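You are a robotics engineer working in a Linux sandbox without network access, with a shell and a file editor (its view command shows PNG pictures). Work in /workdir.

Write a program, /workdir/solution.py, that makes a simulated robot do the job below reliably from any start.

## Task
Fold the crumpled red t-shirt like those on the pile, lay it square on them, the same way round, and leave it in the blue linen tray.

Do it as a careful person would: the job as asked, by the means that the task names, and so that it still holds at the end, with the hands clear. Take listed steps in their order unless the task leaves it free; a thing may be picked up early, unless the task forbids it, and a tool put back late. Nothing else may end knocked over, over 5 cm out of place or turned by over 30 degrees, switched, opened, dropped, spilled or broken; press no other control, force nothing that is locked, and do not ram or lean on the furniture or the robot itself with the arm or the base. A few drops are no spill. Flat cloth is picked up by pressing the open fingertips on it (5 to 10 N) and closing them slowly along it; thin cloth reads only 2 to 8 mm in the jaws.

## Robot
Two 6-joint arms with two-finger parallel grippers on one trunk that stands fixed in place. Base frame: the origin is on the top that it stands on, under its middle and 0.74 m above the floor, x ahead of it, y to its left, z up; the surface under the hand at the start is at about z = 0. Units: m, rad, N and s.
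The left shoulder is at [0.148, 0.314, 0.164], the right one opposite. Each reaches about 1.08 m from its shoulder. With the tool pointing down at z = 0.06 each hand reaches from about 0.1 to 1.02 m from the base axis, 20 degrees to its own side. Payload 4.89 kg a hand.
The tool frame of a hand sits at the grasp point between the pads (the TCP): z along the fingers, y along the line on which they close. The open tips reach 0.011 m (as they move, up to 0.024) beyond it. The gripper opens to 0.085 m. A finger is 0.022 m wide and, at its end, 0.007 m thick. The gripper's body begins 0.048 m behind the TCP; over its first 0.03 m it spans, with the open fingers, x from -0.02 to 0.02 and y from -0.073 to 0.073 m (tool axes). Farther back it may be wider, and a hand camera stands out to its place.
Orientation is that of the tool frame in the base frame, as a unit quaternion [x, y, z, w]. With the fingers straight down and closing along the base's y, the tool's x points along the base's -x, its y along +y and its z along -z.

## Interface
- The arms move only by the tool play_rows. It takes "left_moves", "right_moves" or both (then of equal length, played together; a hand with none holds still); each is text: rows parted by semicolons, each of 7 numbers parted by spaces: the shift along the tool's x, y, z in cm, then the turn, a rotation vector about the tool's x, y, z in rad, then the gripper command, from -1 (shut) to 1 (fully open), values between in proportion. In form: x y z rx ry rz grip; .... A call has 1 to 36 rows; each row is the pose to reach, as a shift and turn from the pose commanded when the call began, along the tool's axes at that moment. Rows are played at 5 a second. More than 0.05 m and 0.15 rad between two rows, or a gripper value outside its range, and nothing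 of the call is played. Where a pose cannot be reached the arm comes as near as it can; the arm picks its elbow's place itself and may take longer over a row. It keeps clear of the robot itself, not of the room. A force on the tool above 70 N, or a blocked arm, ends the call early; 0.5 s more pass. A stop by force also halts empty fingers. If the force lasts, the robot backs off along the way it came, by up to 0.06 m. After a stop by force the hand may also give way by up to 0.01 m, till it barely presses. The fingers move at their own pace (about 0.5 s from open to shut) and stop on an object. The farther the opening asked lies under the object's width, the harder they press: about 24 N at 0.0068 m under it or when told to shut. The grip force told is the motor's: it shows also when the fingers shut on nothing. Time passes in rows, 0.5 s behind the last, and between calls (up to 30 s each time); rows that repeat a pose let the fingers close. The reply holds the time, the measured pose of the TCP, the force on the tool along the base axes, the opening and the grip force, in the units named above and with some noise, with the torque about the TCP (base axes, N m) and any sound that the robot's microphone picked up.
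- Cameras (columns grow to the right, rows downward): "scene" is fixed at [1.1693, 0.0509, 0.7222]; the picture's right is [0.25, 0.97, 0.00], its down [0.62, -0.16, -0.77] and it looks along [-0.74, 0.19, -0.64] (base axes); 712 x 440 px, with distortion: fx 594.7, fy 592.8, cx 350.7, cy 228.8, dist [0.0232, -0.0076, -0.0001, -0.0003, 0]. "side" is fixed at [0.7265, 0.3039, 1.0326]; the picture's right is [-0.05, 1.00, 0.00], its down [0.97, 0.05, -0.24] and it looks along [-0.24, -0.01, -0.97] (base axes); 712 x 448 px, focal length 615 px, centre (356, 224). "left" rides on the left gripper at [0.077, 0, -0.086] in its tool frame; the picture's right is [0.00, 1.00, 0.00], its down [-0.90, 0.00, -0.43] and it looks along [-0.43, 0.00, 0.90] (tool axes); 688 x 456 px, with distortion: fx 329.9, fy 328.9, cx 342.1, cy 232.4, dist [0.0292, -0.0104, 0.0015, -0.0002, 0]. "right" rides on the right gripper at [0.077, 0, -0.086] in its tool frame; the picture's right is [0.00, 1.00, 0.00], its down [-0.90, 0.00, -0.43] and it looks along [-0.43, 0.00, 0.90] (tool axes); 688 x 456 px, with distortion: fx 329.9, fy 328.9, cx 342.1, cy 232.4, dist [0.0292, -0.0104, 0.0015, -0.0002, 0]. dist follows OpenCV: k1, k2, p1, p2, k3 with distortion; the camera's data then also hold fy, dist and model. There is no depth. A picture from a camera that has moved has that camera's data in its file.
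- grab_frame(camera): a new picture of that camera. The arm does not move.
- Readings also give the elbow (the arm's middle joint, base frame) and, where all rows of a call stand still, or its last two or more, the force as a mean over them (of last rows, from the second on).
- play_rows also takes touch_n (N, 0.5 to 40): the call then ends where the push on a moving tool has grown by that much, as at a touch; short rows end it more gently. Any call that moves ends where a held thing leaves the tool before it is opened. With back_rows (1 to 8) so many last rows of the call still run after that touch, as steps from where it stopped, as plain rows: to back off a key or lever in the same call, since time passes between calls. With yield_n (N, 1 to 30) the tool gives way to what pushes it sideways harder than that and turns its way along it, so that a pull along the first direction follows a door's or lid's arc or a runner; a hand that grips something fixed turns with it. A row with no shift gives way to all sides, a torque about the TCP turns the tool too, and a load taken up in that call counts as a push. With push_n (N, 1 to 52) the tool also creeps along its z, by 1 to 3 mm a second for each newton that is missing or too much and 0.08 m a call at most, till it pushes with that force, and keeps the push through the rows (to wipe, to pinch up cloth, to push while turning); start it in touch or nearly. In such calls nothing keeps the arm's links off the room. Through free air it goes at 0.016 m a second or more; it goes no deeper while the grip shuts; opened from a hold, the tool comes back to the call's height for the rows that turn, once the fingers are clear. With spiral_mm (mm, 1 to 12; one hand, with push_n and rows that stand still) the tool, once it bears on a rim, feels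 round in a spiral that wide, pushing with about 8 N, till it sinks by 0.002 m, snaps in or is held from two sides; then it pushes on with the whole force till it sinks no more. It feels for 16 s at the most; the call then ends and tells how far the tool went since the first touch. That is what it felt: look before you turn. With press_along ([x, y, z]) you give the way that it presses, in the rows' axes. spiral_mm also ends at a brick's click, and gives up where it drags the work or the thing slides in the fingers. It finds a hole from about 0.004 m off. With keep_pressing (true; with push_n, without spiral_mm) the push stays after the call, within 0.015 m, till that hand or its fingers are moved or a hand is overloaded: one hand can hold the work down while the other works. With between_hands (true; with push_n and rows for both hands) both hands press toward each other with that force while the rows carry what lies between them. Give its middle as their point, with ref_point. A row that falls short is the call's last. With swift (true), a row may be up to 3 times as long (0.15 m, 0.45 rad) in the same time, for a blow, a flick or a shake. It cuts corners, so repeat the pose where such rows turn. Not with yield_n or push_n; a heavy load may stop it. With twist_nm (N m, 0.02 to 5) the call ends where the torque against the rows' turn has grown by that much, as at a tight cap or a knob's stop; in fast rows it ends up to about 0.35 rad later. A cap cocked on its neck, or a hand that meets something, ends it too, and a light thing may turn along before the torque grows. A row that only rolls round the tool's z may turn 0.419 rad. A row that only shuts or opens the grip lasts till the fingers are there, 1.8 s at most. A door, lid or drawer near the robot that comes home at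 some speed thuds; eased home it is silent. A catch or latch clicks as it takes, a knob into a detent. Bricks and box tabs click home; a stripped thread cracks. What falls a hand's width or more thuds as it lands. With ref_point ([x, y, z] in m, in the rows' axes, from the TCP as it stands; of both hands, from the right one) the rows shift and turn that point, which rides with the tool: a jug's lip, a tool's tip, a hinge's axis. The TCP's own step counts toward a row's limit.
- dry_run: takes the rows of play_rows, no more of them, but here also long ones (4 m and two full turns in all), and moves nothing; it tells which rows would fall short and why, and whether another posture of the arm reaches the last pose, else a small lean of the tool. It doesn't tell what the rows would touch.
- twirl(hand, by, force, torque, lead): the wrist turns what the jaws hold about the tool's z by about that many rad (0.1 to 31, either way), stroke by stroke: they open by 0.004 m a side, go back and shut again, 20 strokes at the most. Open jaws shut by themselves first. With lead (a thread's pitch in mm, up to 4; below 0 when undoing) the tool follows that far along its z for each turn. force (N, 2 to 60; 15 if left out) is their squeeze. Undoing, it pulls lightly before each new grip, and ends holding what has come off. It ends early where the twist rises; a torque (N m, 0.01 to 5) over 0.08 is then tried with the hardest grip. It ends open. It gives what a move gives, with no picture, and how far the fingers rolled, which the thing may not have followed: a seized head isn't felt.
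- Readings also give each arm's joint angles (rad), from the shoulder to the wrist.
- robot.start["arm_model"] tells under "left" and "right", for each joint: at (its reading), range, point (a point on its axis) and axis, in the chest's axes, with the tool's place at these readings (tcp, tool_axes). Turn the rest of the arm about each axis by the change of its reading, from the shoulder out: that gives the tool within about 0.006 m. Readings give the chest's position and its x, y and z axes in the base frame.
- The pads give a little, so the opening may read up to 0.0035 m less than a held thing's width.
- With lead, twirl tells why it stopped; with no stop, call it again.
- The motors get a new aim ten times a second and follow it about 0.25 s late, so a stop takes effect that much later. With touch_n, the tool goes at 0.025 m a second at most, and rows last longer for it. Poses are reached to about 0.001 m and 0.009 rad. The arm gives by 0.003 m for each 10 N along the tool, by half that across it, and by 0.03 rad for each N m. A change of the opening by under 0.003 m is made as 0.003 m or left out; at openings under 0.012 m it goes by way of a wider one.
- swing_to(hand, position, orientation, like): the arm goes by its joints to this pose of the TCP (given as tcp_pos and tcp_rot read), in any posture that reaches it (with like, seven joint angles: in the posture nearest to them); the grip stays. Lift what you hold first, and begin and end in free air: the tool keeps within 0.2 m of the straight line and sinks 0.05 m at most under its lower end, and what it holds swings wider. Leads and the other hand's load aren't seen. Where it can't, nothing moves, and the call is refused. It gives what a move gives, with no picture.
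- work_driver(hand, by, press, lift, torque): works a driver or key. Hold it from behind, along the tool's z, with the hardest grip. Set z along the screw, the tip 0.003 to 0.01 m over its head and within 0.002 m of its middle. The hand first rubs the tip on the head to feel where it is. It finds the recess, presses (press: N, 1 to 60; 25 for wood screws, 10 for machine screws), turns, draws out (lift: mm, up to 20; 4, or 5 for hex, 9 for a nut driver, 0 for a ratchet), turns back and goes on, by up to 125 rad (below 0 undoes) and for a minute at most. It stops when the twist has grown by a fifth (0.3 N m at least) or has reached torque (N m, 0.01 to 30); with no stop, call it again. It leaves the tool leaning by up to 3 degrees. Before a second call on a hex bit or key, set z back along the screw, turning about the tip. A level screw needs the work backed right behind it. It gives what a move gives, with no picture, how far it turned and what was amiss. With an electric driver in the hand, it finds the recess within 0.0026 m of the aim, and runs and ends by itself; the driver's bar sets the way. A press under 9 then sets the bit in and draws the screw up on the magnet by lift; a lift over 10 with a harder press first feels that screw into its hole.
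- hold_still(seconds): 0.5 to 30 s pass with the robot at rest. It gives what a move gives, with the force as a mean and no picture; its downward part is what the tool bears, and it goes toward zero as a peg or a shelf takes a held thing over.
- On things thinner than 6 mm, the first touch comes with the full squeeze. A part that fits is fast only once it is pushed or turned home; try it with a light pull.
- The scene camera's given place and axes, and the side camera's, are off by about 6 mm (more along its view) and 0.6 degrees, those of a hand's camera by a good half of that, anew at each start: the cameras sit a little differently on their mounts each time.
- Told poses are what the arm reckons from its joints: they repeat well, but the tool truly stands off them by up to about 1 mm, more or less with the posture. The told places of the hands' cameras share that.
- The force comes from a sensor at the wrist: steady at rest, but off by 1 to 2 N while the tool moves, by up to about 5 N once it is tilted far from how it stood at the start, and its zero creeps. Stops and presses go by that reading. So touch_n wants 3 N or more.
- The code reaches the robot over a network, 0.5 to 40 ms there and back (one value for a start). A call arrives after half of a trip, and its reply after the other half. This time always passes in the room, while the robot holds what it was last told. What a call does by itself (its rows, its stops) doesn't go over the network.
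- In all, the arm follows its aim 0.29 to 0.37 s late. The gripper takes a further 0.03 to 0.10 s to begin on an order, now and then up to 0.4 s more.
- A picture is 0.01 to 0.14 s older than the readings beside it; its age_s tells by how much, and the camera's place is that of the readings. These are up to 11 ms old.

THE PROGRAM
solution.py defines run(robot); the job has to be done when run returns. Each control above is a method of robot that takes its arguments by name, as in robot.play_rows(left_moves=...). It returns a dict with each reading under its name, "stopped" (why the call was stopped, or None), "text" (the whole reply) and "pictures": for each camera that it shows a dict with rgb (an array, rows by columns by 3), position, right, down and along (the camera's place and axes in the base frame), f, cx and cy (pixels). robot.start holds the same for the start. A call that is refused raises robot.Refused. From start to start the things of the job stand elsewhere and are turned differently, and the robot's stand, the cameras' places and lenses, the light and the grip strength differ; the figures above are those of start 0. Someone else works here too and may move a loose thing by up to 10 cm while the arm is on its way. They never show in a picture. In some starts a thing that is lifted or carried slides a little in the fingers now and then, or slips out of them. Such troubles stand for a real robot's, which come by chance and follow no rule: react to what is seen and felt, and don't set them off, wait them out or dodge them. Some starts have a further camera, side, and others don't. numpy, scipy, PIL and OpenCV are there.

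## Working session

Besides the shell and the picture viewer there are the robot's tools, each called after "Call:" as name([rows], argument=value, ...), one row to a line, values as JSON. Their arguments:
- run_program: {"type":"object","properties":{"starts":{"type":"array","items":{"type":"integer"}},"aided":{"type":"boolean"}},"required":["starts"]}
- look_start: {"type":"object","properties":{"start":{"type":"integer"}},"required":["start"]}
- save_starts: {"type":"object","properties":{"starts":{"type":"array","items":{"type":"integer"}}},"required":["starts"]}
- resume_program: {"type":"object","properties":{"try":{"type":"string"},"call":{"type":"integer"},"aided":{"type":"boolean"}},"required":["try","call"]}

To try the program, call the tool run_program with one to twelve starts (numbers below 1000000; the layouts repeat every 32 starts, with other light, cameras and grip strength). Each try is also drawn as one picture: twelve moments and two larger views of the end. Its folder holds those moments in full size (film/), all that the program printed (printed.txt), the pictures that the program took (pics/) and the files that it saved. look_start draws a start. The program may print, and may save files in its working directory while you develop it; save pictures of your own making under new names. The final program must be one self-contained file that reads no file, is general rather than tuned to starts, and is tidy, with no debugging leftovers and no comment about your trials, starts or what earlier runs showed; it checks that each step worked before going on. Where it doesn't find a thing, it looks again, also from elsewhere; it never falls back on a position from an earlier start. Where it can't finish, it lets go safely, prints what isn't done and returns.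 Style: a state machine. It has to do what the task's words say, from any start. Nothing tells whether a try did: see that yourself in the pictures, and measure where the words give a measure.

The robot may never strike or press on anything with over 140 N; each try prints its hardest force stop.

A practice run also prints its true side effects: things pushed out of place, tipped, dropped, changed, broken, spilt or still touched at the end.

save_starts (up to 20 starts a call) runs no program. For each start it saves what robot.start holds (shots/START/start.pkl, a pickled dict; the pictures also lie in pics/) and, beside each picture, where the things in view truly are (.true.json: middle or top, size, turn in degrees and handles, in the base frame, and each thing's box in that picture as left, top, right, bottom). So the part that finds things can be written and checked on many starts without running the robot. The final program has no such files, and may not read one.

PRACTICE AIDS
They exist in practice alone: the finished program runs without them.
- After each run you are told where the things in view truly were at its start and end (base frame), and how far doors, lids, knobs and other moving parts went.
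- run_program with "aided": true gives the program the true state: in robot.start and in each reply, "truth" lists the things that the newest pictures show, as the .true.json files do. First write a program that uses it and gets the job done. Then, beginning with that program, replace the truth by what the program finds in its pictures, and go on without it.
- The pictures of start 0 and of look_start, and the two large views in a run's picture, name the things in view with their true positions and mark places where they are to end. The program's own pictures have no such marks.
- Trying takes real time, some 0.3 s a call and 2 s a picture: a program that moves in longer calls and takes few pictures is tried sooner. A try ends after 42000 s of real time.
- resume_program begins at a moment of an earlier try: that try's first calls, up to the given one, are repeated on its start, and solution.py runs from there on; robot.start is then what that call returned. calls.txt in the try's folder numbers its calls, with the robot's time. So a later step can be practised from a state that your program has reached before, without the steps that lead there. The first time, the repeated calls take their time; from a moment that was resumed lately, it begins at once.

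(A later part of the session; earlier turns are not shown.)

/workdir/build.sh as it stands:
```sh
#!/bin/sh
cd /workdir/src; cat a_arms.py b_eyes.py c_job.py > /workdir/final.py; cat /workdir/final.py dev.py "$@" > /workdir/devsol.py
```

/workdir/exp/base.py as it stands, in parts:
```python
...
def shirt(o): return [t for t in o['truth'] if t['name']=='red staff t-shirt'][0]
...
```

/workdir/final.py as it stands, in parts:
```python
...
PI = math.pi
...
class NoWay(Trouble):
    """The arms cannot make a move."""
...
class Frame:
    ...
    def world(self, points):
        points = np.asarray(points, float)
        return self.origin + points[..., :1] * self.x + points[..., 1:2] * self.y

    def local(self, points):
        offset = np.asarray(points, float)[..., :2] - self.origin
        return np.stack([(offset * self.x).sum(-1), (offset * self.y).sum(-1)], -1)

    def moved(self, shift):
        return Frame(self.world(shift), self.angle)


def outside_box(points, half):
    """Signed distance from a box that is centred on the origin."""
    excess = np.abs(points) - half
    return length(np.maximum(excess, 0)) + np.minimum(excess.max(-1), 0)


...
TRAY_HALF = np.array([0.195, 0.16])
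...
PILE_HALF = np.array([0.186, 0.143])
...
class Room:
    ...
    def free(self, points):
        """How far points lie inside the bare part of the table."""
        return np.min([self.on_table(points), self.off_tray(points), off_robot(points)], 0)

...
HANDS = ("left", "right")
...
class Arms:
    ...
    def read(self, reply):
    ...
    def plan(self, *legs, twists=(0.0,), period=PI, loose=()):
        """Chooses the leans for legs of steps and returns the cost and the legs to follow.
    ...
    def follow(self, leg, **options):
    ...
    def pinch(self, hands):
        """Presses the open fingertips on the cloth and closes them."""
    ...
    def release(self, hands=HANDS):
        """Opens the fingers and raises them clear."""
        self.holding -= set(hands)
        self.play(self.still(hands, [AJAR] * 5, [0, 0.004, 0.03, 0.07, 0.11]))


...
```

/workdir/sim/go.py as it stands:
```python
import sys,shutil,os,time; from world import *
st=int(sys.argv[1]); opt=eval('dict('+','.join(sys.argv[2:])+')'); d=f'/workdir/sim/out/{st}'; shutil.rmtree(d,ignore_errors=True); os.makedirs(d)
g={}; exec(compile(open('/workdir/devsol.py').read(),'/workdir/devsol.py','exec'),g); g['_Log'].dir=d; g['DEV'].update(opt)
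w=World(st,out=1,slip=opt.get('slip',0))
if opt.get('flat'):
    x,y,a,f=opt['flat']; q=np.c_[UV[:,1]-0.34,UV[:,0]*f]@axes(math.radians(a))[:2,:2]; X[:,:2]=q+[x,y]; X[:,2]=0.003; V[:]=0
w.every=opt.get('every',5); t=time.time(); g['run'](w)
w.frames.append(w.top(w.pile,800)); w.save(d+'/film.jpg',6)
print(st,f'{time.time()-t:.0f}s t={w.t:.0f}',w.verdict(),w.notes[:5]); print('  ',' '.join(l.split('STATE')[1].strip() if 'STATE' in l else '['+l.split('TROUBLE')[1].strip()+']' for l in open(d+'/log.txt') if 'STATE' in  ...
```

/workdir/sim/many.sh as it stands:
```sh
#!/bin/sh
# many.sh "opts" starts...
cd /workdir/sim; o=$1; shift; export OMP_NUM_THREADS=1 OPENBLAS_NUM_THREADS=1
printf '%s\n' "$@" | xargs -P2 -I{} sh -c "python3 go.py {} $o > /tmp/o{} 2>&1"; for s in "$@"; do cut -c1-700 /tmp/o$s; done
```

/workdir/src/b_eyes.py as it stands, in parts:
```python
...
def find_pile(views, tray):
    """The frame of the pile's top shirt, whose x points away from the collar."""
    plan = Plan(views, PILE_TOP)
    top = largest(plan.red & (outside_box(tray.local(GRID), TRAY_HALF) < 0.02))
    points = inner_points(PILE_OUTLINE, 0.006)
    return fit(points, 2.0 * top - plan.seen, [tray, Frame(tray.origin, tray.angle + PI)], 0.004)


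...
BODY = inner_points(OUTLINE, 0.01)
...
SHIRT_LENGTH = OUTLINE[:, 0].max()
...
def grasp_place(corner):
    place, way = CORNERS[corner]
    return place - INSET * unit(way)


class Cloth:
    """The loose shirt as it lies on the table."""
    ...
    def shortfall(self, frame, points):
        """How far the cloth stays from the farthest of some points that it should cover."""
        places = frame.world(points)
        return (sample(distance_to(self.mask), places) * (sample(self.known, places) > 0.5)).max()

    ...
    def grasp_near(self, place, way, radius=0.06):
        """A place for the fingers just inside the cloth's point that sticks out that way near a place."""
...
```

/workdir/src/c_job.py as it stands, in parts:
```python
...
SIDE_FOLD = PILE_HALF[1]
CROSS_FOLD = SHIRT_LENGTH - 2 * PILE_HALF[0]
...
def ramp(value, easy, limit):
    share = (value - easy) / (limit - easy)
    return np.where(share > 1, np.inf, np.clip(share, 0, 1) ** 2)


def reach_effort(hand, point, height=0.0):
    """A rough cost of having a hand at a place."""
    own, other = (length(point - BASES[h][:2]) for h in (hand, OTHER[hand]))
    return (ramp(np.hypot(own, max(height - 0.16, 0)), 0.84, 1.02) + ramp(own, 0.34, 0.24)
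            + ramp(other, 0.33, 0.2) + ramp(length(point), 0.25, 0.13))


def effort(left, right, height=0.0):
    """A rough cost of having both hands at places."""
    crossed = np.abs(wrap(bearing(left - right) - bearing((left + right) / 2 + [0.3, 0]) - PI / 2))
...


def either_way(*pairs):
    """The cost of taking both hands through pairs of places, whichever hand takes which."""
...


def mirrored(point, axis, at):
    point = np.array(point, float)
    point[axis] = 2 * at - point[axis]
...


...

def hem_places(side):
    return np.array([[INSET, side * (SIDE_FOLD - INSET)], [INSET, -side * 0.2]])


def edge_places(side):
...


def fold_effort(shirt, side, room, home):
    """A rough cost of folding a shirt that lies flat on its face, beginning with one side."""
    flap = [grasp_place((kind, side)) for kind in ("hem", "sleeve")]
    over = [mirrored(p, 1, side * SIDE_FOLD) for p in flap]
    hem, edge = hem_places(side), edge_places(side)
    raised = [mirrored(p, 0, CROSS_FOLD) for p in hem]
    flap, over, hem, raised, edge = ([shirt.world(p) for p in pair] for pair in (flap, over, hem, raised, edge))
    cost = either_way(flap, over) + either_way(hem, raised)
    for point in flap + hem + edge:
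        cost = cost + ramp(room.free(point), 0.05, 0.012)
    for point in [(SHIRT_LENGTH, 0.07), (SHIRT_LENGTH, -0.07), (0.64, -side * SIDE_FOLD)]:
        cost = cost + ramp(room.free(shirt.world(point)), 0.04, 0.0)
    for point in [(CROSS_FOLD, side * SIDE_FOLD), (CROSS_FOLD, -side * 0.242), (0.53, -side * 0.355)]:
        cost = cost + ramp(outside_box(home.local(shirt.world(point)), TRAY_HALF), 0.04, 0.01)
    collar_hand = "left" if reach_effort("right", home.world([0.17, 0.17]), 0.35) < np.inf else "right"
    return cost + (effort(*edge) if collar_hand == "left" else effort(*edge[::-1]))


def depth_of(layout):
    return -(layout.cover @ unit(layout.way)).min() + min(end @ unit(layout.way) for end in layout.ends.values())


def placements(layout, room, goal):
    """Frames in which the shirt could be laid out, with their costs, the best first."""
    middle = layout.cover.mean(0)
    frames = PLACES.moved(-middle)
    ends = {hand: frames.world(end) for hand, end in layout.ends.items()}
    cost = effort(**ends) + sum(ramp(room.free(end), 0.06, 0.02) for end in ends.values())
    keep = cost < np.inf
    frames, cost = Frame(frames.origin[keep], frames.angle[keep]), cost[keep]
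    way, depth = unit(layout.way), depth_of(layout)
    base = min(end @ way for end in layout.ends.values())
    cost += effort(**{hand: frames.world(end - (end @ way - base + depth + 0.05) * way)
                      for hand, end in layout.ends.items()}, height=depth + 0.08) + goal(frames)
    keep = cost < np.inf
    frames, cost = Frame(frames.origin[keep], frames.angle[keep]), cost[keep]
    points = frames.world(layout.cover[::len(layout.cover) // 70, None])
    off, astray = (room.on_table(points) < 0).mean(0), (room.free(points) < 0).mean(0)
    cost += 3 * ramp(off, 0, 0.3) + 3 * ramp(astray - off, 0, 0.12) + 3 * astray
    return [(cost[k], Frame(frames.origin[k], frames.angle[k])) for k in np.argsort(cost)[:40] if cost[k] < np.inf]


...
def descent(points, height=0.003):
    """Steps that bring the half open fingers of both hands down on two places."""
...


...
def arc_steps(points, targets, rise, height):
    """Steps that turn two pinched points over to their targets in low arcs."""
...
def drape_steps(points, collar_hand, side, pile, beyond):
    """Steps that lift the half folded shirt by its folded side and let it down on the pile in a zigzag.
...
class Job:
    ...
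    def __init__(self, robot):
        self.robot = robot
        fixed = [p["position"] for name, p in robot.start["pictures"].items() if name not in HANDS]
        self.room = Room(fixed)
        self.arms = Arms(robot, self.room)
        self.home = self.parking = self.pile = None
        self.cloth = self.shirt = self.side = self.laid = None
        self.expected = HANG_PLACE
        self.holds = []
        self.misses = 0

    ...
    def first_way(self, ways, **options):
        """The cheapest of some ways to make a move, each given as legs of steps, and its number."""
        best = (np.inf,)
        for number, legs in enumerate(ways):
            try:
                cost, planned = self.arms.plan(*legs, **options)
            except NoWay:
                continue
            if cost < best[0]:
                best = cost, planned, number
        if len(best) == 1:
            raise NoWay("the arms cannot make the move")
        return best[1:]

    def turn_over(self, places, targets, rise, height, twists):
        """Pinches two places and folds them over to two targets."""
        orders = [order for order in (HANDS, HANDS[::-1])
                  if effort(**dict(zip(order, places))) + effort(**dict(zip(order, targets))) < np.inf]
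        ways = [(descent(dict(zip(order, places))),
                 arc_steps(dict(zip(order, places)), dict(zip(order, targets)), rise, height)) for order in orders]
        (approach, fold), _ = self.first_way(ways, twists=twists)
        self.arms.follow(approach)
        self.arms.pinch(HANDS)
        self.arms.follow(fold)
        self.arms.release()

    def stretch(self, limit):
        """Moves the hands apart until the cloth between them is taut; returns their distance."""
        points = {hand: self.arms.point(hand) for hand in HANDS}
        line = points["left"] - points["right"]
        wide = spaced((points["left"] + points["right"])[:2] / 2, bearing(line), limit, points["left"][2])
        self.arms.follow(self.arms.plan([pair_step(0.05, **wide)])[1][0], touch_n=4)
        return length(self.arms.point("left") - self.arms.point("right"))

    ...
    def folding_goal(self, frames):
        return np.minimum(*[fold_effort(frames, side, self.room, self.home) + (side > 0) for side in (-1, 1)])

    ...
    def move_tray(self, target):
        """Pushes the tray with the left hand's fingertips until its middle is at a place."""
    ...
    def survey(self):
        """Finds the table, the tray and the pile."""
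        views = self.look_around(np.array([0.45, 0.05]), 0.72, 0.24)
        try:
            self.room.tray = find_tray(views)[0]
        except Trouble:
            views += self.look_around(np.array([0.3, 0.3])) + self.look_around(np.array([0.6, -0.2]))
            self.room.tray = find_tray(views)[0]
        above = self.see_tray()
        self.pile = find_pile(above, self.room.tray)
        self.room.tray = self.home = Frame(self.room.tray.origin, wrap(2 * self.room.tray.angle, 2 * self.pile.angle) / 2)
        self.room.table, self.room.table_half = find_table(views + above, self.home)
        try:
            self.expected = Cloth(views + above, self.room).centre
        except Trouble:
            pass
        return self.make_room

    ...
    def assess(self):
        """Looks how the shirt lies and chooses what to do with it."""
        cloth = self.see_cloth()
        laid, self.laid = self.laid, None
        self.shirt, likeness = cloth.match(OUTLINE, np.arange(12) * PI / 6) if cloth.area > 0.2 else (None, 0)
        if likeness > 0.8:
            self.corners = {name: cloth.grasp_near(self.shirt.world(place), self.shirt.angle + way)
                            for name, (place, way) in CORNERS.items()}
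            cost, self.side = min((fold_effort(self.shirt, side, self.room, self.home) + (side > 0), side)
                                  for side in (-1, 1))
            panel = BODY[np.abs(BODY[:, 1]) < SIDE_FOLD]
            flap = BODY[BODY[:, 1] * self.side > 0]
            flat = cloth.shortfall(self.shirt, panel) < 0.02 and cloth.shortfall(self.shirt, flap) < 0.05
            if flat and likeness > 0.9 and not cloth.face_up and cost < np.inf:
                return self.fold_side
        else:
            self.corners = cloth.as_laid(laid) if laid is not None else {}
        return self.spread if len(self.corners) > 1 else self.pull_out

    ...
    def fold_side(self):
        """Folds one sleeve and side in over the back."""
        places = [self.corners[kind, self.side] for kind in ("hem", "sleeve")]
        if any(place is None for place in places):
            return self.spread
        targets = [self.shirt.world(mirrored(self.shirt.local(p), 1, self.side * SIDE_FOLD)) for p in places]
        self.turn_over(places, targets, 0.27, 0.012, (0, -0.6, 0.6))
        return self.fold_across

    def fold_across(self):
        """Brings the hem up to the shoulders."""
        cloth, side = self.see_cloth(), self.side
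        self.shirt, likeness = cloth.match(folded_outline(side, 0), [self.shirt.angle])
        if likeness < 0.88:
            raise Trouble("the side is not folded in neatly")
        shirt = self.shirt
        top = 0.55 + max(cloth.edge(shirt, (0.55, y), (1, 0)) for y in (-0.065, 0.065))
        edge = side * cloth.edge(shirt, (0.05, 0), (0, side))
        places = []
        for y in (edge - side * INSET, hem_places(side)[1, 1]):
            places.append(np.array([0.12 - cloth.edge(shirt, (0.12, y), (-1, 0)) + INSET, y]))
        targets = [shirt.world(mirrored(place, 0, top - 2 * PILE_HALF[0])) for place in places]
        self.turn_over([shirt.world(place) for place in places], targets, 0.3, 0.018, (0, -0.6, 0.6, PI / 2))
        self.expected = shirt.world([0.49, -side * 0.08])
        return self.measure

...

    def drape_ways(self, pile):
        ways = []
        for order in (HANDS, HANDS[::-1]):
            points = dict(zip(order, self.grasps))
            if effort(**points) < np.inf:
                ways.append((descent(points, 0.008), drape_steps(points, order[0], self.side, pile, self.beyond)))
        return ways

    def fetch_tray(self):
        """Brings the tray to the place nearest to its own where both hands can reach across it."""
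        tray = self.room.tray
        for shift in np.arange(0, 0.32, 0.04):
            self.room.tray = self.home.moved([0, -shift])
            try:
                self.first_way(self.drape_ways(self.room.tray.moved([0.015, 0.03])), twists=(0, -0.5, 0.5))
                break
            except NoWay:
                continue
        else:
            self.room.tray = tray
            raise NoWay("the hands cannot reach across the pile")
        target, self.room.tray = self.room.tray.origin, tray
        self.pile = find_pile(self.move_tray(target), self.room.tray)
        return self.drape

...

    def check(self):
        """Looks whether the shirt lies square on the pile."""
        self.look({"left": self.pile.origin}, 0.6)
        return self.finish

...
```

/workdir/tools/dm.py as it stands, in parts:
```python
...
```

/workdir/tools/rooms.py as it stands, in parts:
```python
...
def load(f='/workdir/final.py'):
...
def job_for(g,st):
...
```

View /workdir/view/o.jpg

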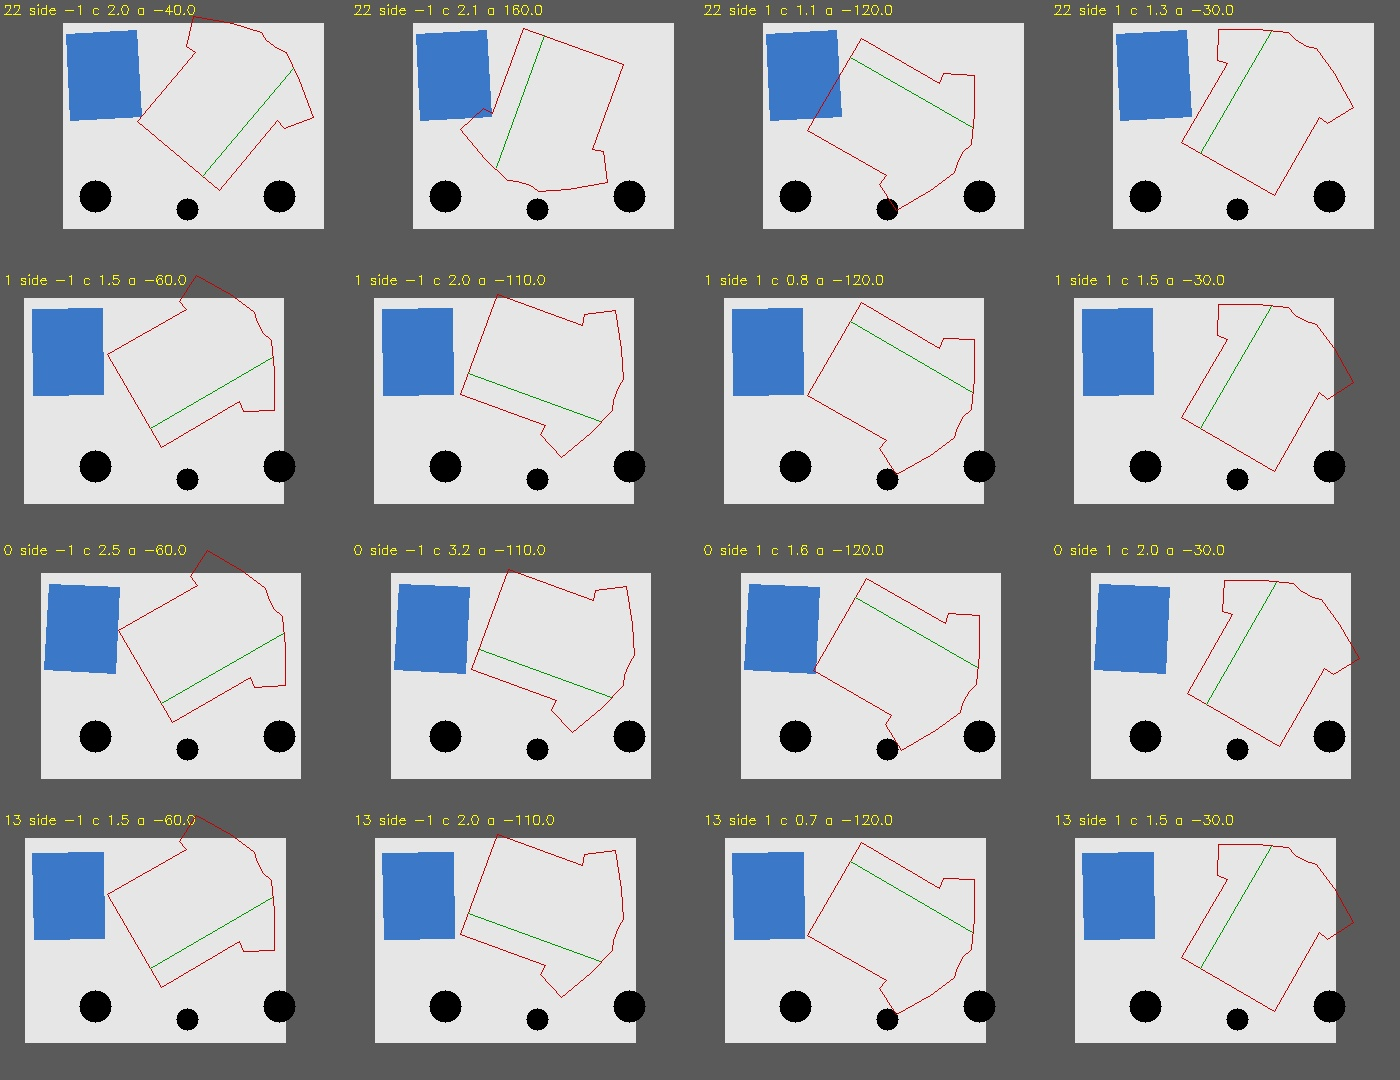

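```bash
cd /workdir; sim/many.sh "states=14 every=2.5 'flat=(0.47,-0.13,-112,1)'" 22 1;  python3 tools/dm.py 4 380 sim/out/22/d0[3-9]*.jpg sim/out/22/d1*.jpg sim/out/1/d0[3-9]*.jpg sim/out/1/d1*.jpg; cut -c1-170 sim/out/1/log.txt | tail -n +10
```

```text
22 33s t=121 (np.False_, 'tray 0.000 edges(near far right left) [ 43.2  -1.1  74.3 -26.7] fill 0.25 neck [-0.005 -0.707  0.003] up False top 0.020') [(15.3, 'HIT mast left -0.001')]
   survey make_room assess spread assess spread assess spread assess spread assess spread assess spread
1 32s t=114 (np.False_, 'tray 0.000 edges(near far right left) [ 38.2  -1.6  71.8 -28.7] fill 0.28 neck [-0.366 -0.809  0.003] up False top 0.018') []
   survey make_room assess spread assess spread assess spread assess spread assess spread assess spread
    3s t=  3.4 #5 STATE assess
    3s t=  5.1 #6   play  | [0.47, 0.106, 0.579] F[0.3, 0.5, -0.5] g0.085 | [0.47, -0.347, 0.579] F[-0.7, -0.4, 0.1] g0.085
    4s t=  5.1 #8   cloth area 0.328 hidden 0.0000 up False at [0.469, -0.122]
    4s t=  5.1 #8   match (0.596,0.184,248.2) iou 0.979
    4s t=  5.1 #8   shortfall 0.004
    4s t=  5.1 #8   shortfall 0.005
    4s t=  5.1 #8 STATE spread
    6s t=  7.8 #9   play  | [0.38, 0.252, 0.025] F[0.4, 0.3, 0.1] g0.0425 | [0.792, 0.084, 0.025] F[-0.6, 0.3, 0.6] g0.0425
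    6s t=  9.1 #10   play push_n | [0.38, 0.252, 0.023] F[0.8, -2.6, -0.3] g0.003 | [0.793, 0.084, 0.023] F[-0.9, 0.2, 0.3] g0.003
    7s t= 12.2 #11   play  | [0.468, 0.214, 0.754] F[-0.4, -0.2, -0.9] g0.003 | [0.468, -0.215, 0.754] F[-0.3, 0.4, -1.0] g0.003
    7s t= 13.7 #12   play touch_n | [0.468, 0.239, 0.754] F[-0.0, -9.9, -0.9] g0.003 | [0.468, -0.24, 0.754] F[-0.8, 11.0, -0.6] g0.003 STOP touch
    8s t= 20.0 #13   play  | [0.347, 0.388, 0.029] F[0.3, -1.2, -0.3] g0.003 | [0.725, 0.17, 0.029] F[-1.3, -0.1, 0.3] g0.003
    8s t= 21.5 #14   play  | [0.347, 0.388, 0.139] F[0.2, -0.3, 0.1] g0.0425 | [0.725, 0.17, 0.139] F[-0.5, 0.2, 0.4] g0.0425
    8s t= 21.5 #14 STATE assess
    8s t= 23.6 #15   play  | [0.375, 0.226, 0.579] F[-0.2, 0.5, 1.1] g0.085 | [0.375, -0.226, 0.579] F[-0.3, -0.2, 0.6] g0.085
    9s t= 23.6 #17   cloth area 0.313 hidden 0.0000 up False at [0.385, 0.015]
    9s t= 23.6 #17   match (0.553,0.306,239.2) iou 0.911
    9s t= 23.6 #17   shortfall 0.013
    9s t= 23.6 #17   shortfall 0.071
    9s t= 23.6 #17 STATE spread
   10s t= 26.1 #18   play  | [0.357, 0.403, 0.025] F[-0.2, -0.3, -0.5] g0.0425 | [0.723, 0.181, 0.023] F[0.5, 0.1, -0.4] g0.0425
   10s t= 27.4 #19   play push_n | [0.357, 0.403, 0.023] F[0.5, -0.8, -0.2] g0.003 | [0.724, 0.181, 0.021] F[-0.5, 0.5, 0.1] g0.003
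   11s t= 30.7 #20   play  | [0.472, 0.22, 0.754] F[0.7, -0.6, -0.8] g0.003 | [0.468, -0.21, 0.754] F[0.2, 0.3, -0.9] g0.003
   11s t= 32.2 #21   play touch_n | [0.468, 0.239, 0.753] F[-0.1, -9.7, -0.4] g0.003 | [0.468, -0.234, 0.754] F[-0.4, 9.9, -1.6] g0.003 STOP touch
   13s t= 38.5 #22   play  | [0.348, 0.392, 0.029] F[2.1, -1.9, -0.3] g0.003 | [0.727, 0.161, 0.029] F[-2.3, 1.0, -0.0] g0.003
   13s t= 40.0 #23   play  | [0.348, 0.392, 0.139] F[0.1, 0.1, -0.3] g0.0425 | [0.727, 0.161, 0.139] F[-0.2, 0.1, -0.2] g0.0425
   13s t= 40.0 #23 STATE assess
   13s t= 41.9 #24   play  | [0.375, 0.226, 0.579] F[0.4, 0.2, 0.3] g0.085 | [0.375, -0.226, 0.579] F[0.3, 0.5, -0.3] g0.085
   13s t= 41.9 #26   cloth area 0.308 hidden 0.0000 up False at [0.385, 0.019]
   13s t= 41.9 #26   match (0.551,0.309,240.0) iou 0.902
   13s t= 41.9 #26   shortfall 0.005
   13s t= 41.9 #26   shortfall 0.069
   13s t= 41.9 #26 STATE spread
   15s t= 44.4 #27   play  | [0.362, 0.393, 0.024] F[-0.5, 0.0, 0.3] g0.0425 | [0.721, 0.187, 0.023] F[-0.2, 0.4, 0.5] g0.0425
   15s t= 45.7 #28   play push_n | [0.362, 0.393, 0.023] F[-0.2, 0.1, -0.5] g0.003 | [0.721, 0.186, 0.021] F[0.5, -0.2, 0.0] g0.003
   16s t= 49.0 #29   play  | [0.472, 0.212, 0.754] F[-0.9, -0.7, -1.0] g0.003 | [0.468, -0.203, 0.754] F[0.7, 0.5, -0.8] g0.003
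   16s t= 50.9 #30   play touch_n | [0.468, 0.243, 0.753] F[-0.8, -10.3, -0.6] g0.003 | [0.468, -0.238, 0.754] F[-0.0, 10.8, -1.0] g0.003 STOP touch
   17s t= 57.2 #31   play  | [0.348, 0.392, 0.029] F[0.3, -0.8, 0.0] g0.003 | [0.727, 0.161, 0.029] F[-1.3, 1.0, 0.6] g0.003
   18s t= 58.7 #32   play  | [0.348, 0.392, 0.139] F[0.3, 0.3, -0.3] g0.0425 | [0.727, 0.161, 0.139] F[-0.1, -0.4, 0.4] g0.0425
   18s t= 58.7 #32 STATE assess
   18s t= 60.6 #33   play  | [0.375, 0.226, 0.579] F[-0.1, 0.4, 0.8] g0.085 | [0.375, -0.226, 0.579] F[-0.1, 0.0, -0.2] g0.085
   18s t= 60.6 #35   cloth area 0.309 hidden 0.0000 up False at [0.385, 0.02]
   18s t= 60.6 #35   match (0.551,0.309,239.8) iou 0.903
   18s t= 60.6 #35   shortfall 0.004
   18s t= 60.6 #35   shortfall 0.064
   18s t= 60.6 #35 STATE spread
   20s t= 63.1 #36   play  | [0.356, 0.396, 0.024] F[0.1, -0.3, 0.6] g0.0425 | [0.721, 0.186, 0.023] F[0.7, -0.3, -0.2] g0.0425
   20s t= 64.4 #37   play push_n | [0.356, 0.396, 0.023] F[-0.5, -0.4, 1.0] g0.003 | [0.722, 0.186, 0.021] F[-0.7, 0.1, 1.1] g0.003
   21s t= 67.7 #38   play  | [0.472, 0.216, 0.754] F[-0.4, 0.5, -0.8] g0.003 | [0.468, -0.206, 0.754] F[0.6, 0.6, -0.2] g0.003
   21s t= 69.3 #39   play touch_n | [0.467, 0.239, 0.753] F[-0.9, -10.0, -0.6] g0.003 | [0.468, -0.233, 0.754] F[-0.7, 9.4, -0.3] g0.003 STOP touch
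   22s t= 75.6 #40   play  | [0.348, 0.392, 0.029] F[2.7, -1.9, -0.5] g0.003 | [0.727, 0.161, 0.029] F[-2.2, 1.2, 0.3] g0.003
   22s t= 77.1 #41   play  | [0.348, 0.392, 0.139] F[-0.2, 0.4, -0.2] g0.0425 | [0.727, 0.161, 0.139] F[-1.1, 0.4, 0.0] g0.0425
   22s t= 77.1 #41 STATE assess
   23s t= 79.0 #42   play  | [0.375, 0.226, 0.579] F[-0.1, 0.2, -0.1] g0.085 | [0.375, -0.226, 0.579] F[0.2, -0.0, 0.1] g0.085
   23s t= 79.0 #44   cloth area 0.307 hidden 0.0000 up False at [0.385, 0.02]
   23s t= 79.0 #44   match (0.551,0.310,240.0) iou 0.898
   23s t= 79.0 #44   shortfall 0.004
   23s t= 79.0 #44   shortfall 0.063
   23s t= 79.0 #44 STATE spread
   25s t= 81.5 #45   play  | [0.357, 0.391, 0.024] F[-0.3, -0.5, 0.5] g0.0425 | [0.721, 0.187, 0.023] F[0.5, 0.6, 0.5] g0.0425
   25s t= 82.8 #46   play push_n | [0.357, 0.391, 0.023] F[0.0, -0.2, 0.2] g0.003 | [0.721, 0.186, 0.021] F[0.3, -0.5, -0.3] g0.003
   25s t= 86.1 #47   play  | [0.472, 0.214, 0.754] F[0.4, 0.2, -0.9] g0.003 | [0.468, -0.204, 0.754] F[0.2, 0.2, -0.8] g0.003
   26s t= 87.8 #48   play touch_n | [0.467, 0.24, 0.753] F[0.1, -10.0, -0.6] g0.003 | [0.468, -0.234, 0.754] F[0.8, 9.7, -1.3] g0.003 STOP touch
   27s t= 94.1 #49   play  | [0.348, 0.392, 0.029] F[1.9, -1.5, 0.3] g0.003 | [0.727, 0.161, 0.029] F[-2.2, 0.7, 0.5] g0.003
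   27s t= 95.6 #50   play  | [0.348, 0.392, 0.139] F[0.4, -0.0, 0.2] g0.0425 | [0.727, 0.161, 0.139] F[0.1, -0.1, -1.0] g0.0425
   27s t= 95.6 #50 STATE assess
   27s t= 97.5 #51   play  | [0.375, 0.226, 0.579] F[-0.1, -0.1, -0.1] g0.085 | [0.375, -0.226, 0.579] F[0.5, -0.2, -0.5] g0.085
   28s t= 97.5 #53   cloth area 0.307 hidden 0.0000 up False at [0.384, 0.021]
   28s t= 97.5 #53   match (0.551,0.309,240.0) iou 0.898
   28s t= 97.5 #53   shortfall 0.003
   28s t= 97.5 #53   shortfall 0.075
   28s t= 97.5 #53 STATE spread
   29s t=100.0 #54   play  | [0.358, 0.393, 0.024] F[-0.1, -0.4, -0.8] g0.0425 | [0.721, 0.186, 0.023] F[0.3, -0.2, -0.4] g0.0425
   30s t=101.3 #55   play push_n | [0.357, 0.393, 0.023] F[-0.2, 0.7, 0.0] g0.003 | [0.722, 0.186, 0.021] F[0.1, -0.3, 0.2] g0.003
   30s t=104.6 #56   play  | [0.472, 0.214, 0.754] F[-0.3, 0.7, -0.9] g0.003 | [0.468, -0.205, 0.754] F[-0.2, 0.1, -0.8] g0.003
   30s t=106.3 #57   play touch_n | [0.468, 0.239, 0.753] F[-1.0, -10.4, -1.5] g0.003 | [0.468, -0.234, 0.754] F[0.1, 10.0, -1.3] g0.003 STOP touch
   32s t=112.6 #58   play  | [0.348, 0.392, 0.029] F[2.1, -2.3, -0.2] g0.003 | [0.727, 0.161, 0.029] F[-2.0, 1.0, 0.1] g0.003
   32s t=114.1 #59   play  | [0.348, 0.392, 0.139] F[0.0, -0.2, -0.1] g0.0425 | [0.727, 0.161, 0.139] F[-0.2, 0.6, -0.1] g0.0425
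   32s t=114.1 #59 END
```

View /workdir/view/o.jpg

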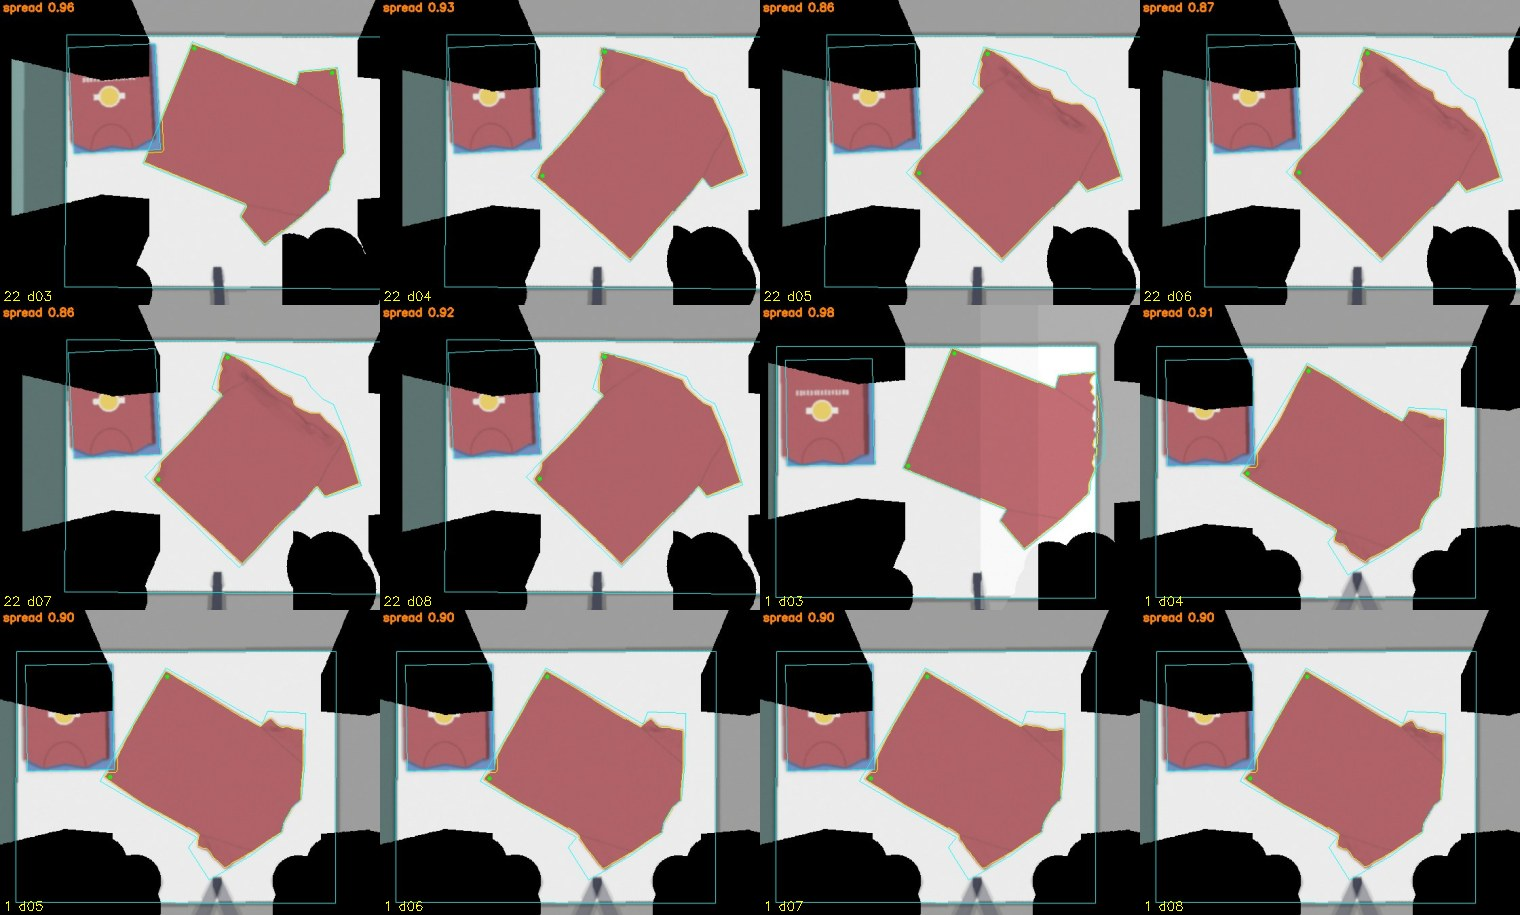

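```bash
cd /workdir; python3 - <<'E'
p='src/c_job.py'; s=open(p).read()
a=s.index('def fold_effort'); b=s.index('def depth_of')
s=s[:a]+'''def fold_effort(shirt, side, room, dock):
    """A rough cost of folding a shirt that lies flat on its face, beginning with one side."""
    flap = [grasp_place((kind, side)) for kind in ("hem", "sleeve")]
    over = [mirrored(p, 1, side * SIDE_FOLD) for p in flap]
    hem, edge = hem_places(side), edge_places(side)
    raised = [mirrored(p, 0, CROSS_FOLD) for p in hem]
    flap, over, hem, raised, edge = ([shirt.world(p) for p in pair] for pair in (flap, over, hem, raised, edge))
    cost = either_way(flap, over) + either_way(hem, raised) + (side > 0)
    for point in flap + hem + edge:
        cost = cost + 2 * ramp(room.free(point), 0.08, 0.015)
    for point in [(SHIRT_LENGTH, 0.07), (SHIRT_LENGTH, -0.07), (0.64, -side * SIDE_FOLD)]:
        cost = cost + 2 * ramp(room.free(shirt.world(point)), 0.06, 0.0)
    for point in half_folded(side):
        cost = cost + 2 * ramp(outside_box(dock.local(shirt.world(point)), TRAY_HALF), 0.07, 0.0)
    return cost + effort(**dict(zip(drape_hands(dock), edge)))


def drape_hands(dock):
    """The hands that carry the collar's end and the fold's end of the shirt to the pile."""
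    return HANDS if effort(*dock.world([[-0.1, 0], [0.17, 0]])) < effort(*dock.world([[0.17, 0], [-0.1, 0]])) else HANDS[::-1]


'''+s[b:]
s=s.replace('''def hem_places(side):''','''def half_folded(side):
    """Points on the outline of the shirt with one side folded in and the hem brought up."""
    return np.array([(CROSS_FOLD, 0.143), (CROSS_FOLD, -0.05), (CROSS_FOLD, -0.242), (0.53, -0.355), (0.5, 0.143)]) * [1, side]


def hem_places(side):''')
s=s.replace('''3 * ramp(off, 0, 0.3) + 3 * ramp(astray - off, 0, 0.12) + 3 * astray''','''3 * ramp(off, 0, 0.3) + 3 * ramp(astray - off, 0, 0.1) + 5 * off + 30 * (astray - off)''')
a=s.index('    def turn_over'); b=s.index('    def stretch')
s=s[:a]+'''    def plan_turn(self, places, targets, rise, height):
        """The legs that bring the hands to two places and then fold these over to two targets."""
        if min(self.room.free(place) for place in places) < 0.003:
            raise NoWay("a place to pinch is not on the bare table")
        ways = [(descent(dict(zip(order, places))),
                 arc_steps(dict(zip(order, places)), dict(zip(order, targets)), rise, height))
                for order in (HANDS, HANDS[::-1])]
        return self.first_way(ways, twists=(0, -0.6, 0.6, PI / 2))

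    def plan_side_fold(self, side):
        places = [self.corners[kind, side] for kind in ("hem", "sleeve")]
        if any(place is None for place in places):
            raise NoWay("a corner of that side does not show")
        targets = [self.shirt.world(mirrored(self.shirt.local(p), 1, side * SIDE_FOLD)) for p in places]
        return self.plan_turn(places, targets, 0.27, 0.012)

    def plan_cross_fold(self, places, fold):
        targets = [mirrored(place, 0, fold) for place in places]
        return self.plan_turn(self.shirt.world(places), self.shirt.world(targets), 0.3, 0.018)

    def plan_drape(self, grasps, side, pile, beyond):
        order = drape_hands(self.dock)
        points = dict(zip(order, grasps))
        return self.first_way([(descent(points, 0.008), drape_steps(points, order[0], side, pile, beyond))],
                              twists=(0, -0.5, 0.5))

    def can_fold(self, side):
        """Whether the arms can do all the folding where the shirt lies now."""
        tray = self.room.tray
        if outside_box(self.dock.local(self.shirt.world(half_folded(side))), TRAY_HALF).min() < 0:
            return False
        try:
            self.plan_side_fold(side)
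            self.plan_cross_fold(hem_places(side), CROSS_FOLD)
            self.room.tray = self.dock
            self.plan_drape(self.shirt.world(edge_places(side)), side, self.dock, 0.067)
        except NoWay:
            return False
        finally:
            self.room.tray = tray
        return True

    def pinch_and_carry(self, approach, carry):
        self.arms.follow(approach)
        self.arms.pinch(HANDS)
        self.arms.follow(carry)
        self.arms.release()

'''+s[b:]
s=s.replace('''"""The cheapest of some ways to make a move, each given as legs of steps, and its number."""
        best = (np.inf,)
        for number, legs in enumerate(ways):''','''"""The cheapest of some ways to make a move, each given as legs of steps."""
        best = (np.inf,)
        for legs in ways:''').replace("best = cost, planned, number","best = cost, planned").replace('''            raise NoWay("the arms cannot make the move")
        return best[1:]''','''            raise NoWay("the arms cannot make the move")
        return best[1]''')
s=s.replace("fold_effort(frames, side, self.room, self.home) + (side > 0) for","fold_effort(frames, side, self.room, self.dock) for")
a=s.index('            cost, self.side = min('); b=s.index('        else:\n            self.corners = cloth.as_laid')
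s=s[:a]+'''            flat = likeness > 0.87 and cloth.shortfall(self.shirt, BODY[np.abs(BODY[:, 1]) < SIDE_FOLD]) < 0.025
            if flat and not cloth.face_up:
                for self.side in sorted((-1, 1), key=lambda side: fold_effort(self.shirt, side, self.room, self.dock)):
                    if self.can_fold(self.side):
                        return self.fold_side
'''+s[b:]
s=s.replace("cloth.grasp_near(self.shirt.world(place), self.shirt.angle + way)","cloth.grasp_near(self.shirt.world(place), self.shirt.angle + way, 0.1)")
a=s.index("        places = [self.corners[kind, self.side] for kind"); b=s.index("        return self.fold_across")
s=s[:a]+"        self.pinch_and_carry(*self.plan_side_fold(self.side))\n"+s[b:]
a=s.index("        targets = [shirt.world(mirrored(place, 0, top"); b=s.index("        self.expected = shirt.world([0.49")
s=s[:a]+"        self.pinch_and_carry(*self.plan_cross_fold(places, top - 2 * PILE_HALF[0]))\n"+s[b:]
a=s.index("    def drape_ways"); b=s.index("    def check")
s=s[:a]+'''    def fetch_tray(self):
        """Brings the tray to where both hands can reach across it."""
        self.pile = find_pile(self.move_tray(self.dock.origin), self.room.tray)
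        return self.drape

    def drape(self):
        """Lifts the shirt by its folded side and lets it down on the pile."""
        self.pinch_and_carry(*self.plan_drape(self.grasps, self.side, self.pile, self.beyond))
        return self.check

'''+s[b:]
s=s.replace('''        try:
            self.expected = Cloth(views + above''','''        docks = [self.home.moved([0, -shift]) for shift in np.arange(0, 0.4, 0.02)]
        self.dock = next((dock for dock in docks if drape_effort(dock) < 0.5), docks[-1])
        try:
            self.expected = Cloth(views + above''')
s=s.replace('''def drape_hands(dock):''','''def drape_effort(dock):
    """A rough cost of having the hands over both ends of the pile's far side."""
    ends = dock.world([[-0.1, 0.18], [0.17, 0.18]])
    return sum(reach_effort(hand, end, 0.33) for hand, end in zip(drape_hands(dock), ends))


def drape_hands(dock):''')
s=s.replace("self.home = self.parking = self.pile = None","self.home = self.dock = self.parking = self.pile = None")
open(p,'w').write(s)
E
./build.sh; cat > /tmp/t.py <<'E'
import sys; sys.path.insert(0,'/workdir/tools'); from rooms import *
g=load(); globals().update(g); ims=[]
for st in (22,1,0,13,4,9,5,7):
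    j=job_for(g,st)
    print(st,j.home.origin.round(2),round(math.degrees(j.home.angle)))
    for shift in np.arange(0,0.36,0.04):
        d=j.home.moved([0,-shift]); j.dock=j.room.tray=d; out=[]
        for order in (HANDS,HANDS[::-1]):
          for side in (-1,1):
            pts=dict(zip(order,[np.array([0.4,-0.05 if order[0]=='left' else -0.3]),np.array([0.4,-0.3 if order[0]=='left' else -0.05])]))
            try: c=j.arms.plan(descent(pts,0.008),drape_steps(pts,order[0],side,d,0.067),twists=(0,-0.5,0.5))[0]
            except NoWay: c=np.inf
            out.append(round(float(c),1))
        print('  ',round(shift,2),drape_hands(d)[0],round(float(drape_effort(d)),2),out)
E
python3 /tmp/t.py
```

```text
22 [0.61 0.38] 3
   0.0 right inf [inf, inf, 10.9, 9.3]
   0.04 right inf [inf, inf, 7.9, 8.0]
   0.08 right 0.92 [inf, inf, 7.1, 6.7]
   0.12 right 0.6 [inf, inf, 6.5, 6.1]
   0.16 right 0.34 [inf, inf, 6.3, 5.8]
   0.2 right 0.16 [8.7, 8.3, 5.4, 6.0]
   0.24 right 0.05 [7.6, 6.7, 5.3, 5.8]
   0.28 right 0.0 [6.4, 6.5, 5.0, 6.1]
   0.32 right 0.0 [6.8, 6.1, 4.5, 6.4]
1 [0.58 0.54] 1
   0.0 right inf [inf, inf, inf, inf]
   0.04 right inf [inf, inf, inf, inf]
   0.08 right inf [inf, inf, inf, inf]
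   0.12 right inf [inf, inf, inf, inf]
   0.16 right inf [inf, inf, 9.2, 8.5]
   0.2 right inf [inf, inf, 7.5, 7.2]
   0.24 right 0.88 [inf, inf, 6.4, 6.5]
   0.28 right 0.55 [inf, inf, 5.9, 5.8]
   0.32 right 0.3 [8.6, 8.7, 5.6, 5.8]
0 [0.55 0.48] -3
   0.0 right inf [inf, inf, inf, inf]
   0.04 right inf [inf, inf, inf, inf]
   0.08 right inf [inf, inf, 9.4, 8.4]
   0.12 right inf [inf, inf, 7.1, 6.6]
   0.16 left inf [inf, inf, 5.7, 5.5]
   0.2 left inf [inf, inf, 5.2, 5.0]
   0.24 left inf [6.5, 6.6, 4.4, 5.0]
   0.28 left inf [5.6, 5.2, 4.2, 4.3]
   0.32 left 0.87 [5.0, 4.9, 4.1, 4.2]
13 [0.56 0.54] 1
   0.0 right inf [inf, inf, inf, inf]
   0.04 right inf [inf, inf, inf, inf]
   0.08 right inf [inf, inf, inf, inf]
   0.12 right inf [inf, inf, inf, 11.3]
   0.16 right inf [inf, inf, 8.0, 8.0]
   0.2 right inf [inf, inf, 6.3, 6.6]
   0.24 right 0.77 [inf, inf, 5.9, 5.7]
   0.28 right 0.46 [inf, inf, 5.7, 5.3]
   0.32 left inf [7.5, 7.1, 4.8, 5.1]
4 [0.53 0.29] -40
   0.0 left inf [5.3, 5.3, 9.5, 8.6]
   0.04 left 0.83 [3.3, 3.7, 6.5, 7.8]
   0.08 left 0.48 [2.7, 3.4, 5.7, 7.2]
   0.12 left 0.23 [2.4, 3.4, 4.6, 5.6]
   0.16 left 0.07 [2.2, 2.5, 4.6, 4.9]
   0.2 left 0.0 [1.7, 2.0, 4.5, 4.5]
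   0.24 left 0.0 [1.7, 2.0, 4.3, 4.1]
   0.28 left 0.0 [1.1, 1.6, 4.0, 4.1]
   0.32 left 0.0 [1.0, 1.5, 3.7, 3.6]
9 [0.57 0.34] -43
   0.0 left inf [8.6, 7.2, inf, inf]
   0.04 left inf [5.5, 5.3, 9.3, 10.1]
   0.08 left 0.97 [3.8, 4.2, 7.4, 8.4]
   0.12 left 0.58 [3.3, 3.5, 6.5, 7.8]
   0.16 left 0.3 [2.5, 3.4, 5.5, 7.2]
   0.2 left 0.11 [2.2, 2.6, 4.7, 5.4]
   0.24 left 0.01 [1.7, 2.3, 4.7, 5.1]
   0.28 left 0.0 [1.7, 2.0, 4.6, 4.6]
   0.32 left 0.0 [1.3, 1.8, 4.4, 4.2]
5 [0.58 0.43] -3
   0.0 right inf [inf, inf, inf, inf]
   0.04 right inf [inf, inf, 10.4, 9.3]
   0.08 right inf [inf, inf, 8.0, 7.6]
   0.12 right inf [inf, inf, 6.5, 6.5]
   0.16 left inf [inf, inf, 6.1, 6.0]
   0.2 left inf [7.9, 7.4, 5.5, 5.7]
   0.24 left inf [5.8, 6.3, 4.8, 5.1]
   0.28 left inf [5.8, 5.1, 4.6, 4.9]
   0.32 left 0.72 [5.0, 5.0, 3.7, 5.1]
7 [0.55 0.48] -1
   0.0 right inf [inf, inf, inf, inf]
   0.04 right inf [inf, inf, inf, inf]
   0.08 right inf [inf, inf, 9.8, 9.0]
   0.12 right inf [inf, inf, 7.4, 6.9]
   0.16 right inf [inf, inf, 5.9, 6.0]
   0.2 left inf [inf, inf, 5.4, 5.2]
   0.24 left inf [7.8, 7.3, 4.8, 5.1]
   0.28 left inf [5.7, 6.2, 4.6, 4.5]
   0.32 left inf [5.3, 5.1, 4.5, 4.3]
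```

```bash
cd /workdir; python3 - <<'E'
p='src/c_job.py'; s=open(p).read()
a=s.index("    return HANDS if effort(*dock"); b=s.index("\n",a)
s=s[:a]+"    return HANDS if dock.x[1] < -0.35 else HANDS[::-1]"+s[b:]
s=s.replace("drape_effort(dock) < 0.5","drape_effort(dock) < 1")
open(p,'w').write(s)
E
./build.sh;  sim/many.sh "states=14 every=2.5 'flat=(0.45,-0.11,-112,1)'" 22 1;  python3 tools/dm.py 4 380 sim/out/22/d0[3-9]*.jpg sim/out/22/d1*.jpg sim/out/1/d0[3-9]*.jpg sim/out/1/d1*.jpg; cut -c1-170 sim/out/22/log.txt | tail -n +10 | grep -v play
```

```text
22 32s t=62 (np.False_, 'tray 0.000 edges(near far right left) [ 14.8 -20.8  82.2 -61. ] fill 0.01 neck [-0.133 -0.754  0.002] up True top 0.289') [(27.0, 'unreach left [0.61 0.43 0.63] -0.017 q1=-0.36 q2=0.53 q3=0.04 s5=0.98 q6=1.20 r=0.55')]
   survey make_room assess fold_side fold_across measure fetch_tray [fetch_tray the arms cannot make the move] recover make_room assess pull_out trail take_far_end trail
1 29s t=67 (np.False_, 'tray 0.013 edges(near far right left) [ 0.2 -1.7  4.8 -1.2] fill 0.88 neck [-0.172 -0.048  0.011] up True top 0.072') [(30.7, 'HIT tips left -0.008')]
   survey make_room assess fold_side fold_across measure fetch_tray drape check finish
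    3s t=  3.4 #5 STATE assess
    3s t=  5.1 #8   cloth area 0.329 hidden 0.0002 up False at [0.447, -0.118]
    3s t=  5.1 #8   match (0.575,0.201,247.9) iou 0.960
    4s t=  5.1 #8   shortfall 0.002
   10s t=  5.1 #8 STATE fold_side
   12s t= 12.7 #12 STATE fold_across
   12s t= 14.2 #15   cloth area 0.242 hidden 0.0000 up False at [0.395, -0.089]
   12s t= 14.2 #15   match (0.579,0.206,247.5) iou 0.928
   12s t= 14.2 #15   edge from [0.55, -0.065] way (1, 0): 0.120
   12s t= 14.2 #15   edge from [0.55, 0.065] way (1, 0): 0.114
   12s t= 14.2 #15   edge from [0.05, 0.0] way (0, 1): 0.133
   12s t= 14.2 #15   edge from [0.12, 0.112] way (-1, 0): 0.119
   12s t= 14.2 #15   edge from [0.12, -0.2] way (-1, 0): 0.113
   16s t= 23.2 #19 STATE measure
   16s t= 25.3 #22   cloth area 0.135 hidden 0.0001 up False at [0.341, -0.213]
   16s t= 25.3 #22   match (0.587,0.204,247.4) iou 0.889
   16s t= 25.3 #22   edge from [0.55, -0.065] way (1, 0): 0.119
   16s t= 25.3 #22   edge from [0.55, 0.065] way (1, 0): 0.115
   16s t= 25.3 #22   edge from [0.45, 0.1] way (-1, 0): 0.141
   16s t= 25.3 #22   edge from [0.45, -0.1] way (-1, 0): 0.139
   16s t= 25.3 #22   edge from [0.584, 0.0] way (0, 1): 0.121
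   16s t= 25.3 #22   edge from [0.347, 0.0] way (0, 1): 0.129
   16s t= 25.3 #22 STATE fetch_tray
   17s t= 27.0 #24   tray (0.610,0.377,3.0) seen 1.00
   17s t= 27.0 #24 TROUBLE fetch_tray the arms cannot make the move
   17s t= 27.0 #24 STATE recover
   17s t= 28.5 #25 STATE make_room
   17s t= 28.5 #25 STATE assess
   18s t= 30.2 #28   cloth area 0.134 hidden 0.0000 up False at [0.34, -0.213]
   18s t= 30.2 #28 STATE pull_out
   19s t= 35.5 #31 STATE trail
   22s t= 41.4 #32 STATE take_far_end
   23s t= 43.1 #34   cloth area 0.036 hidden 0.0001 up False at [0.723, 0.139]
   29s t= 56.6 #40 STATE trail
   32s t= 62.3 #41 END
```

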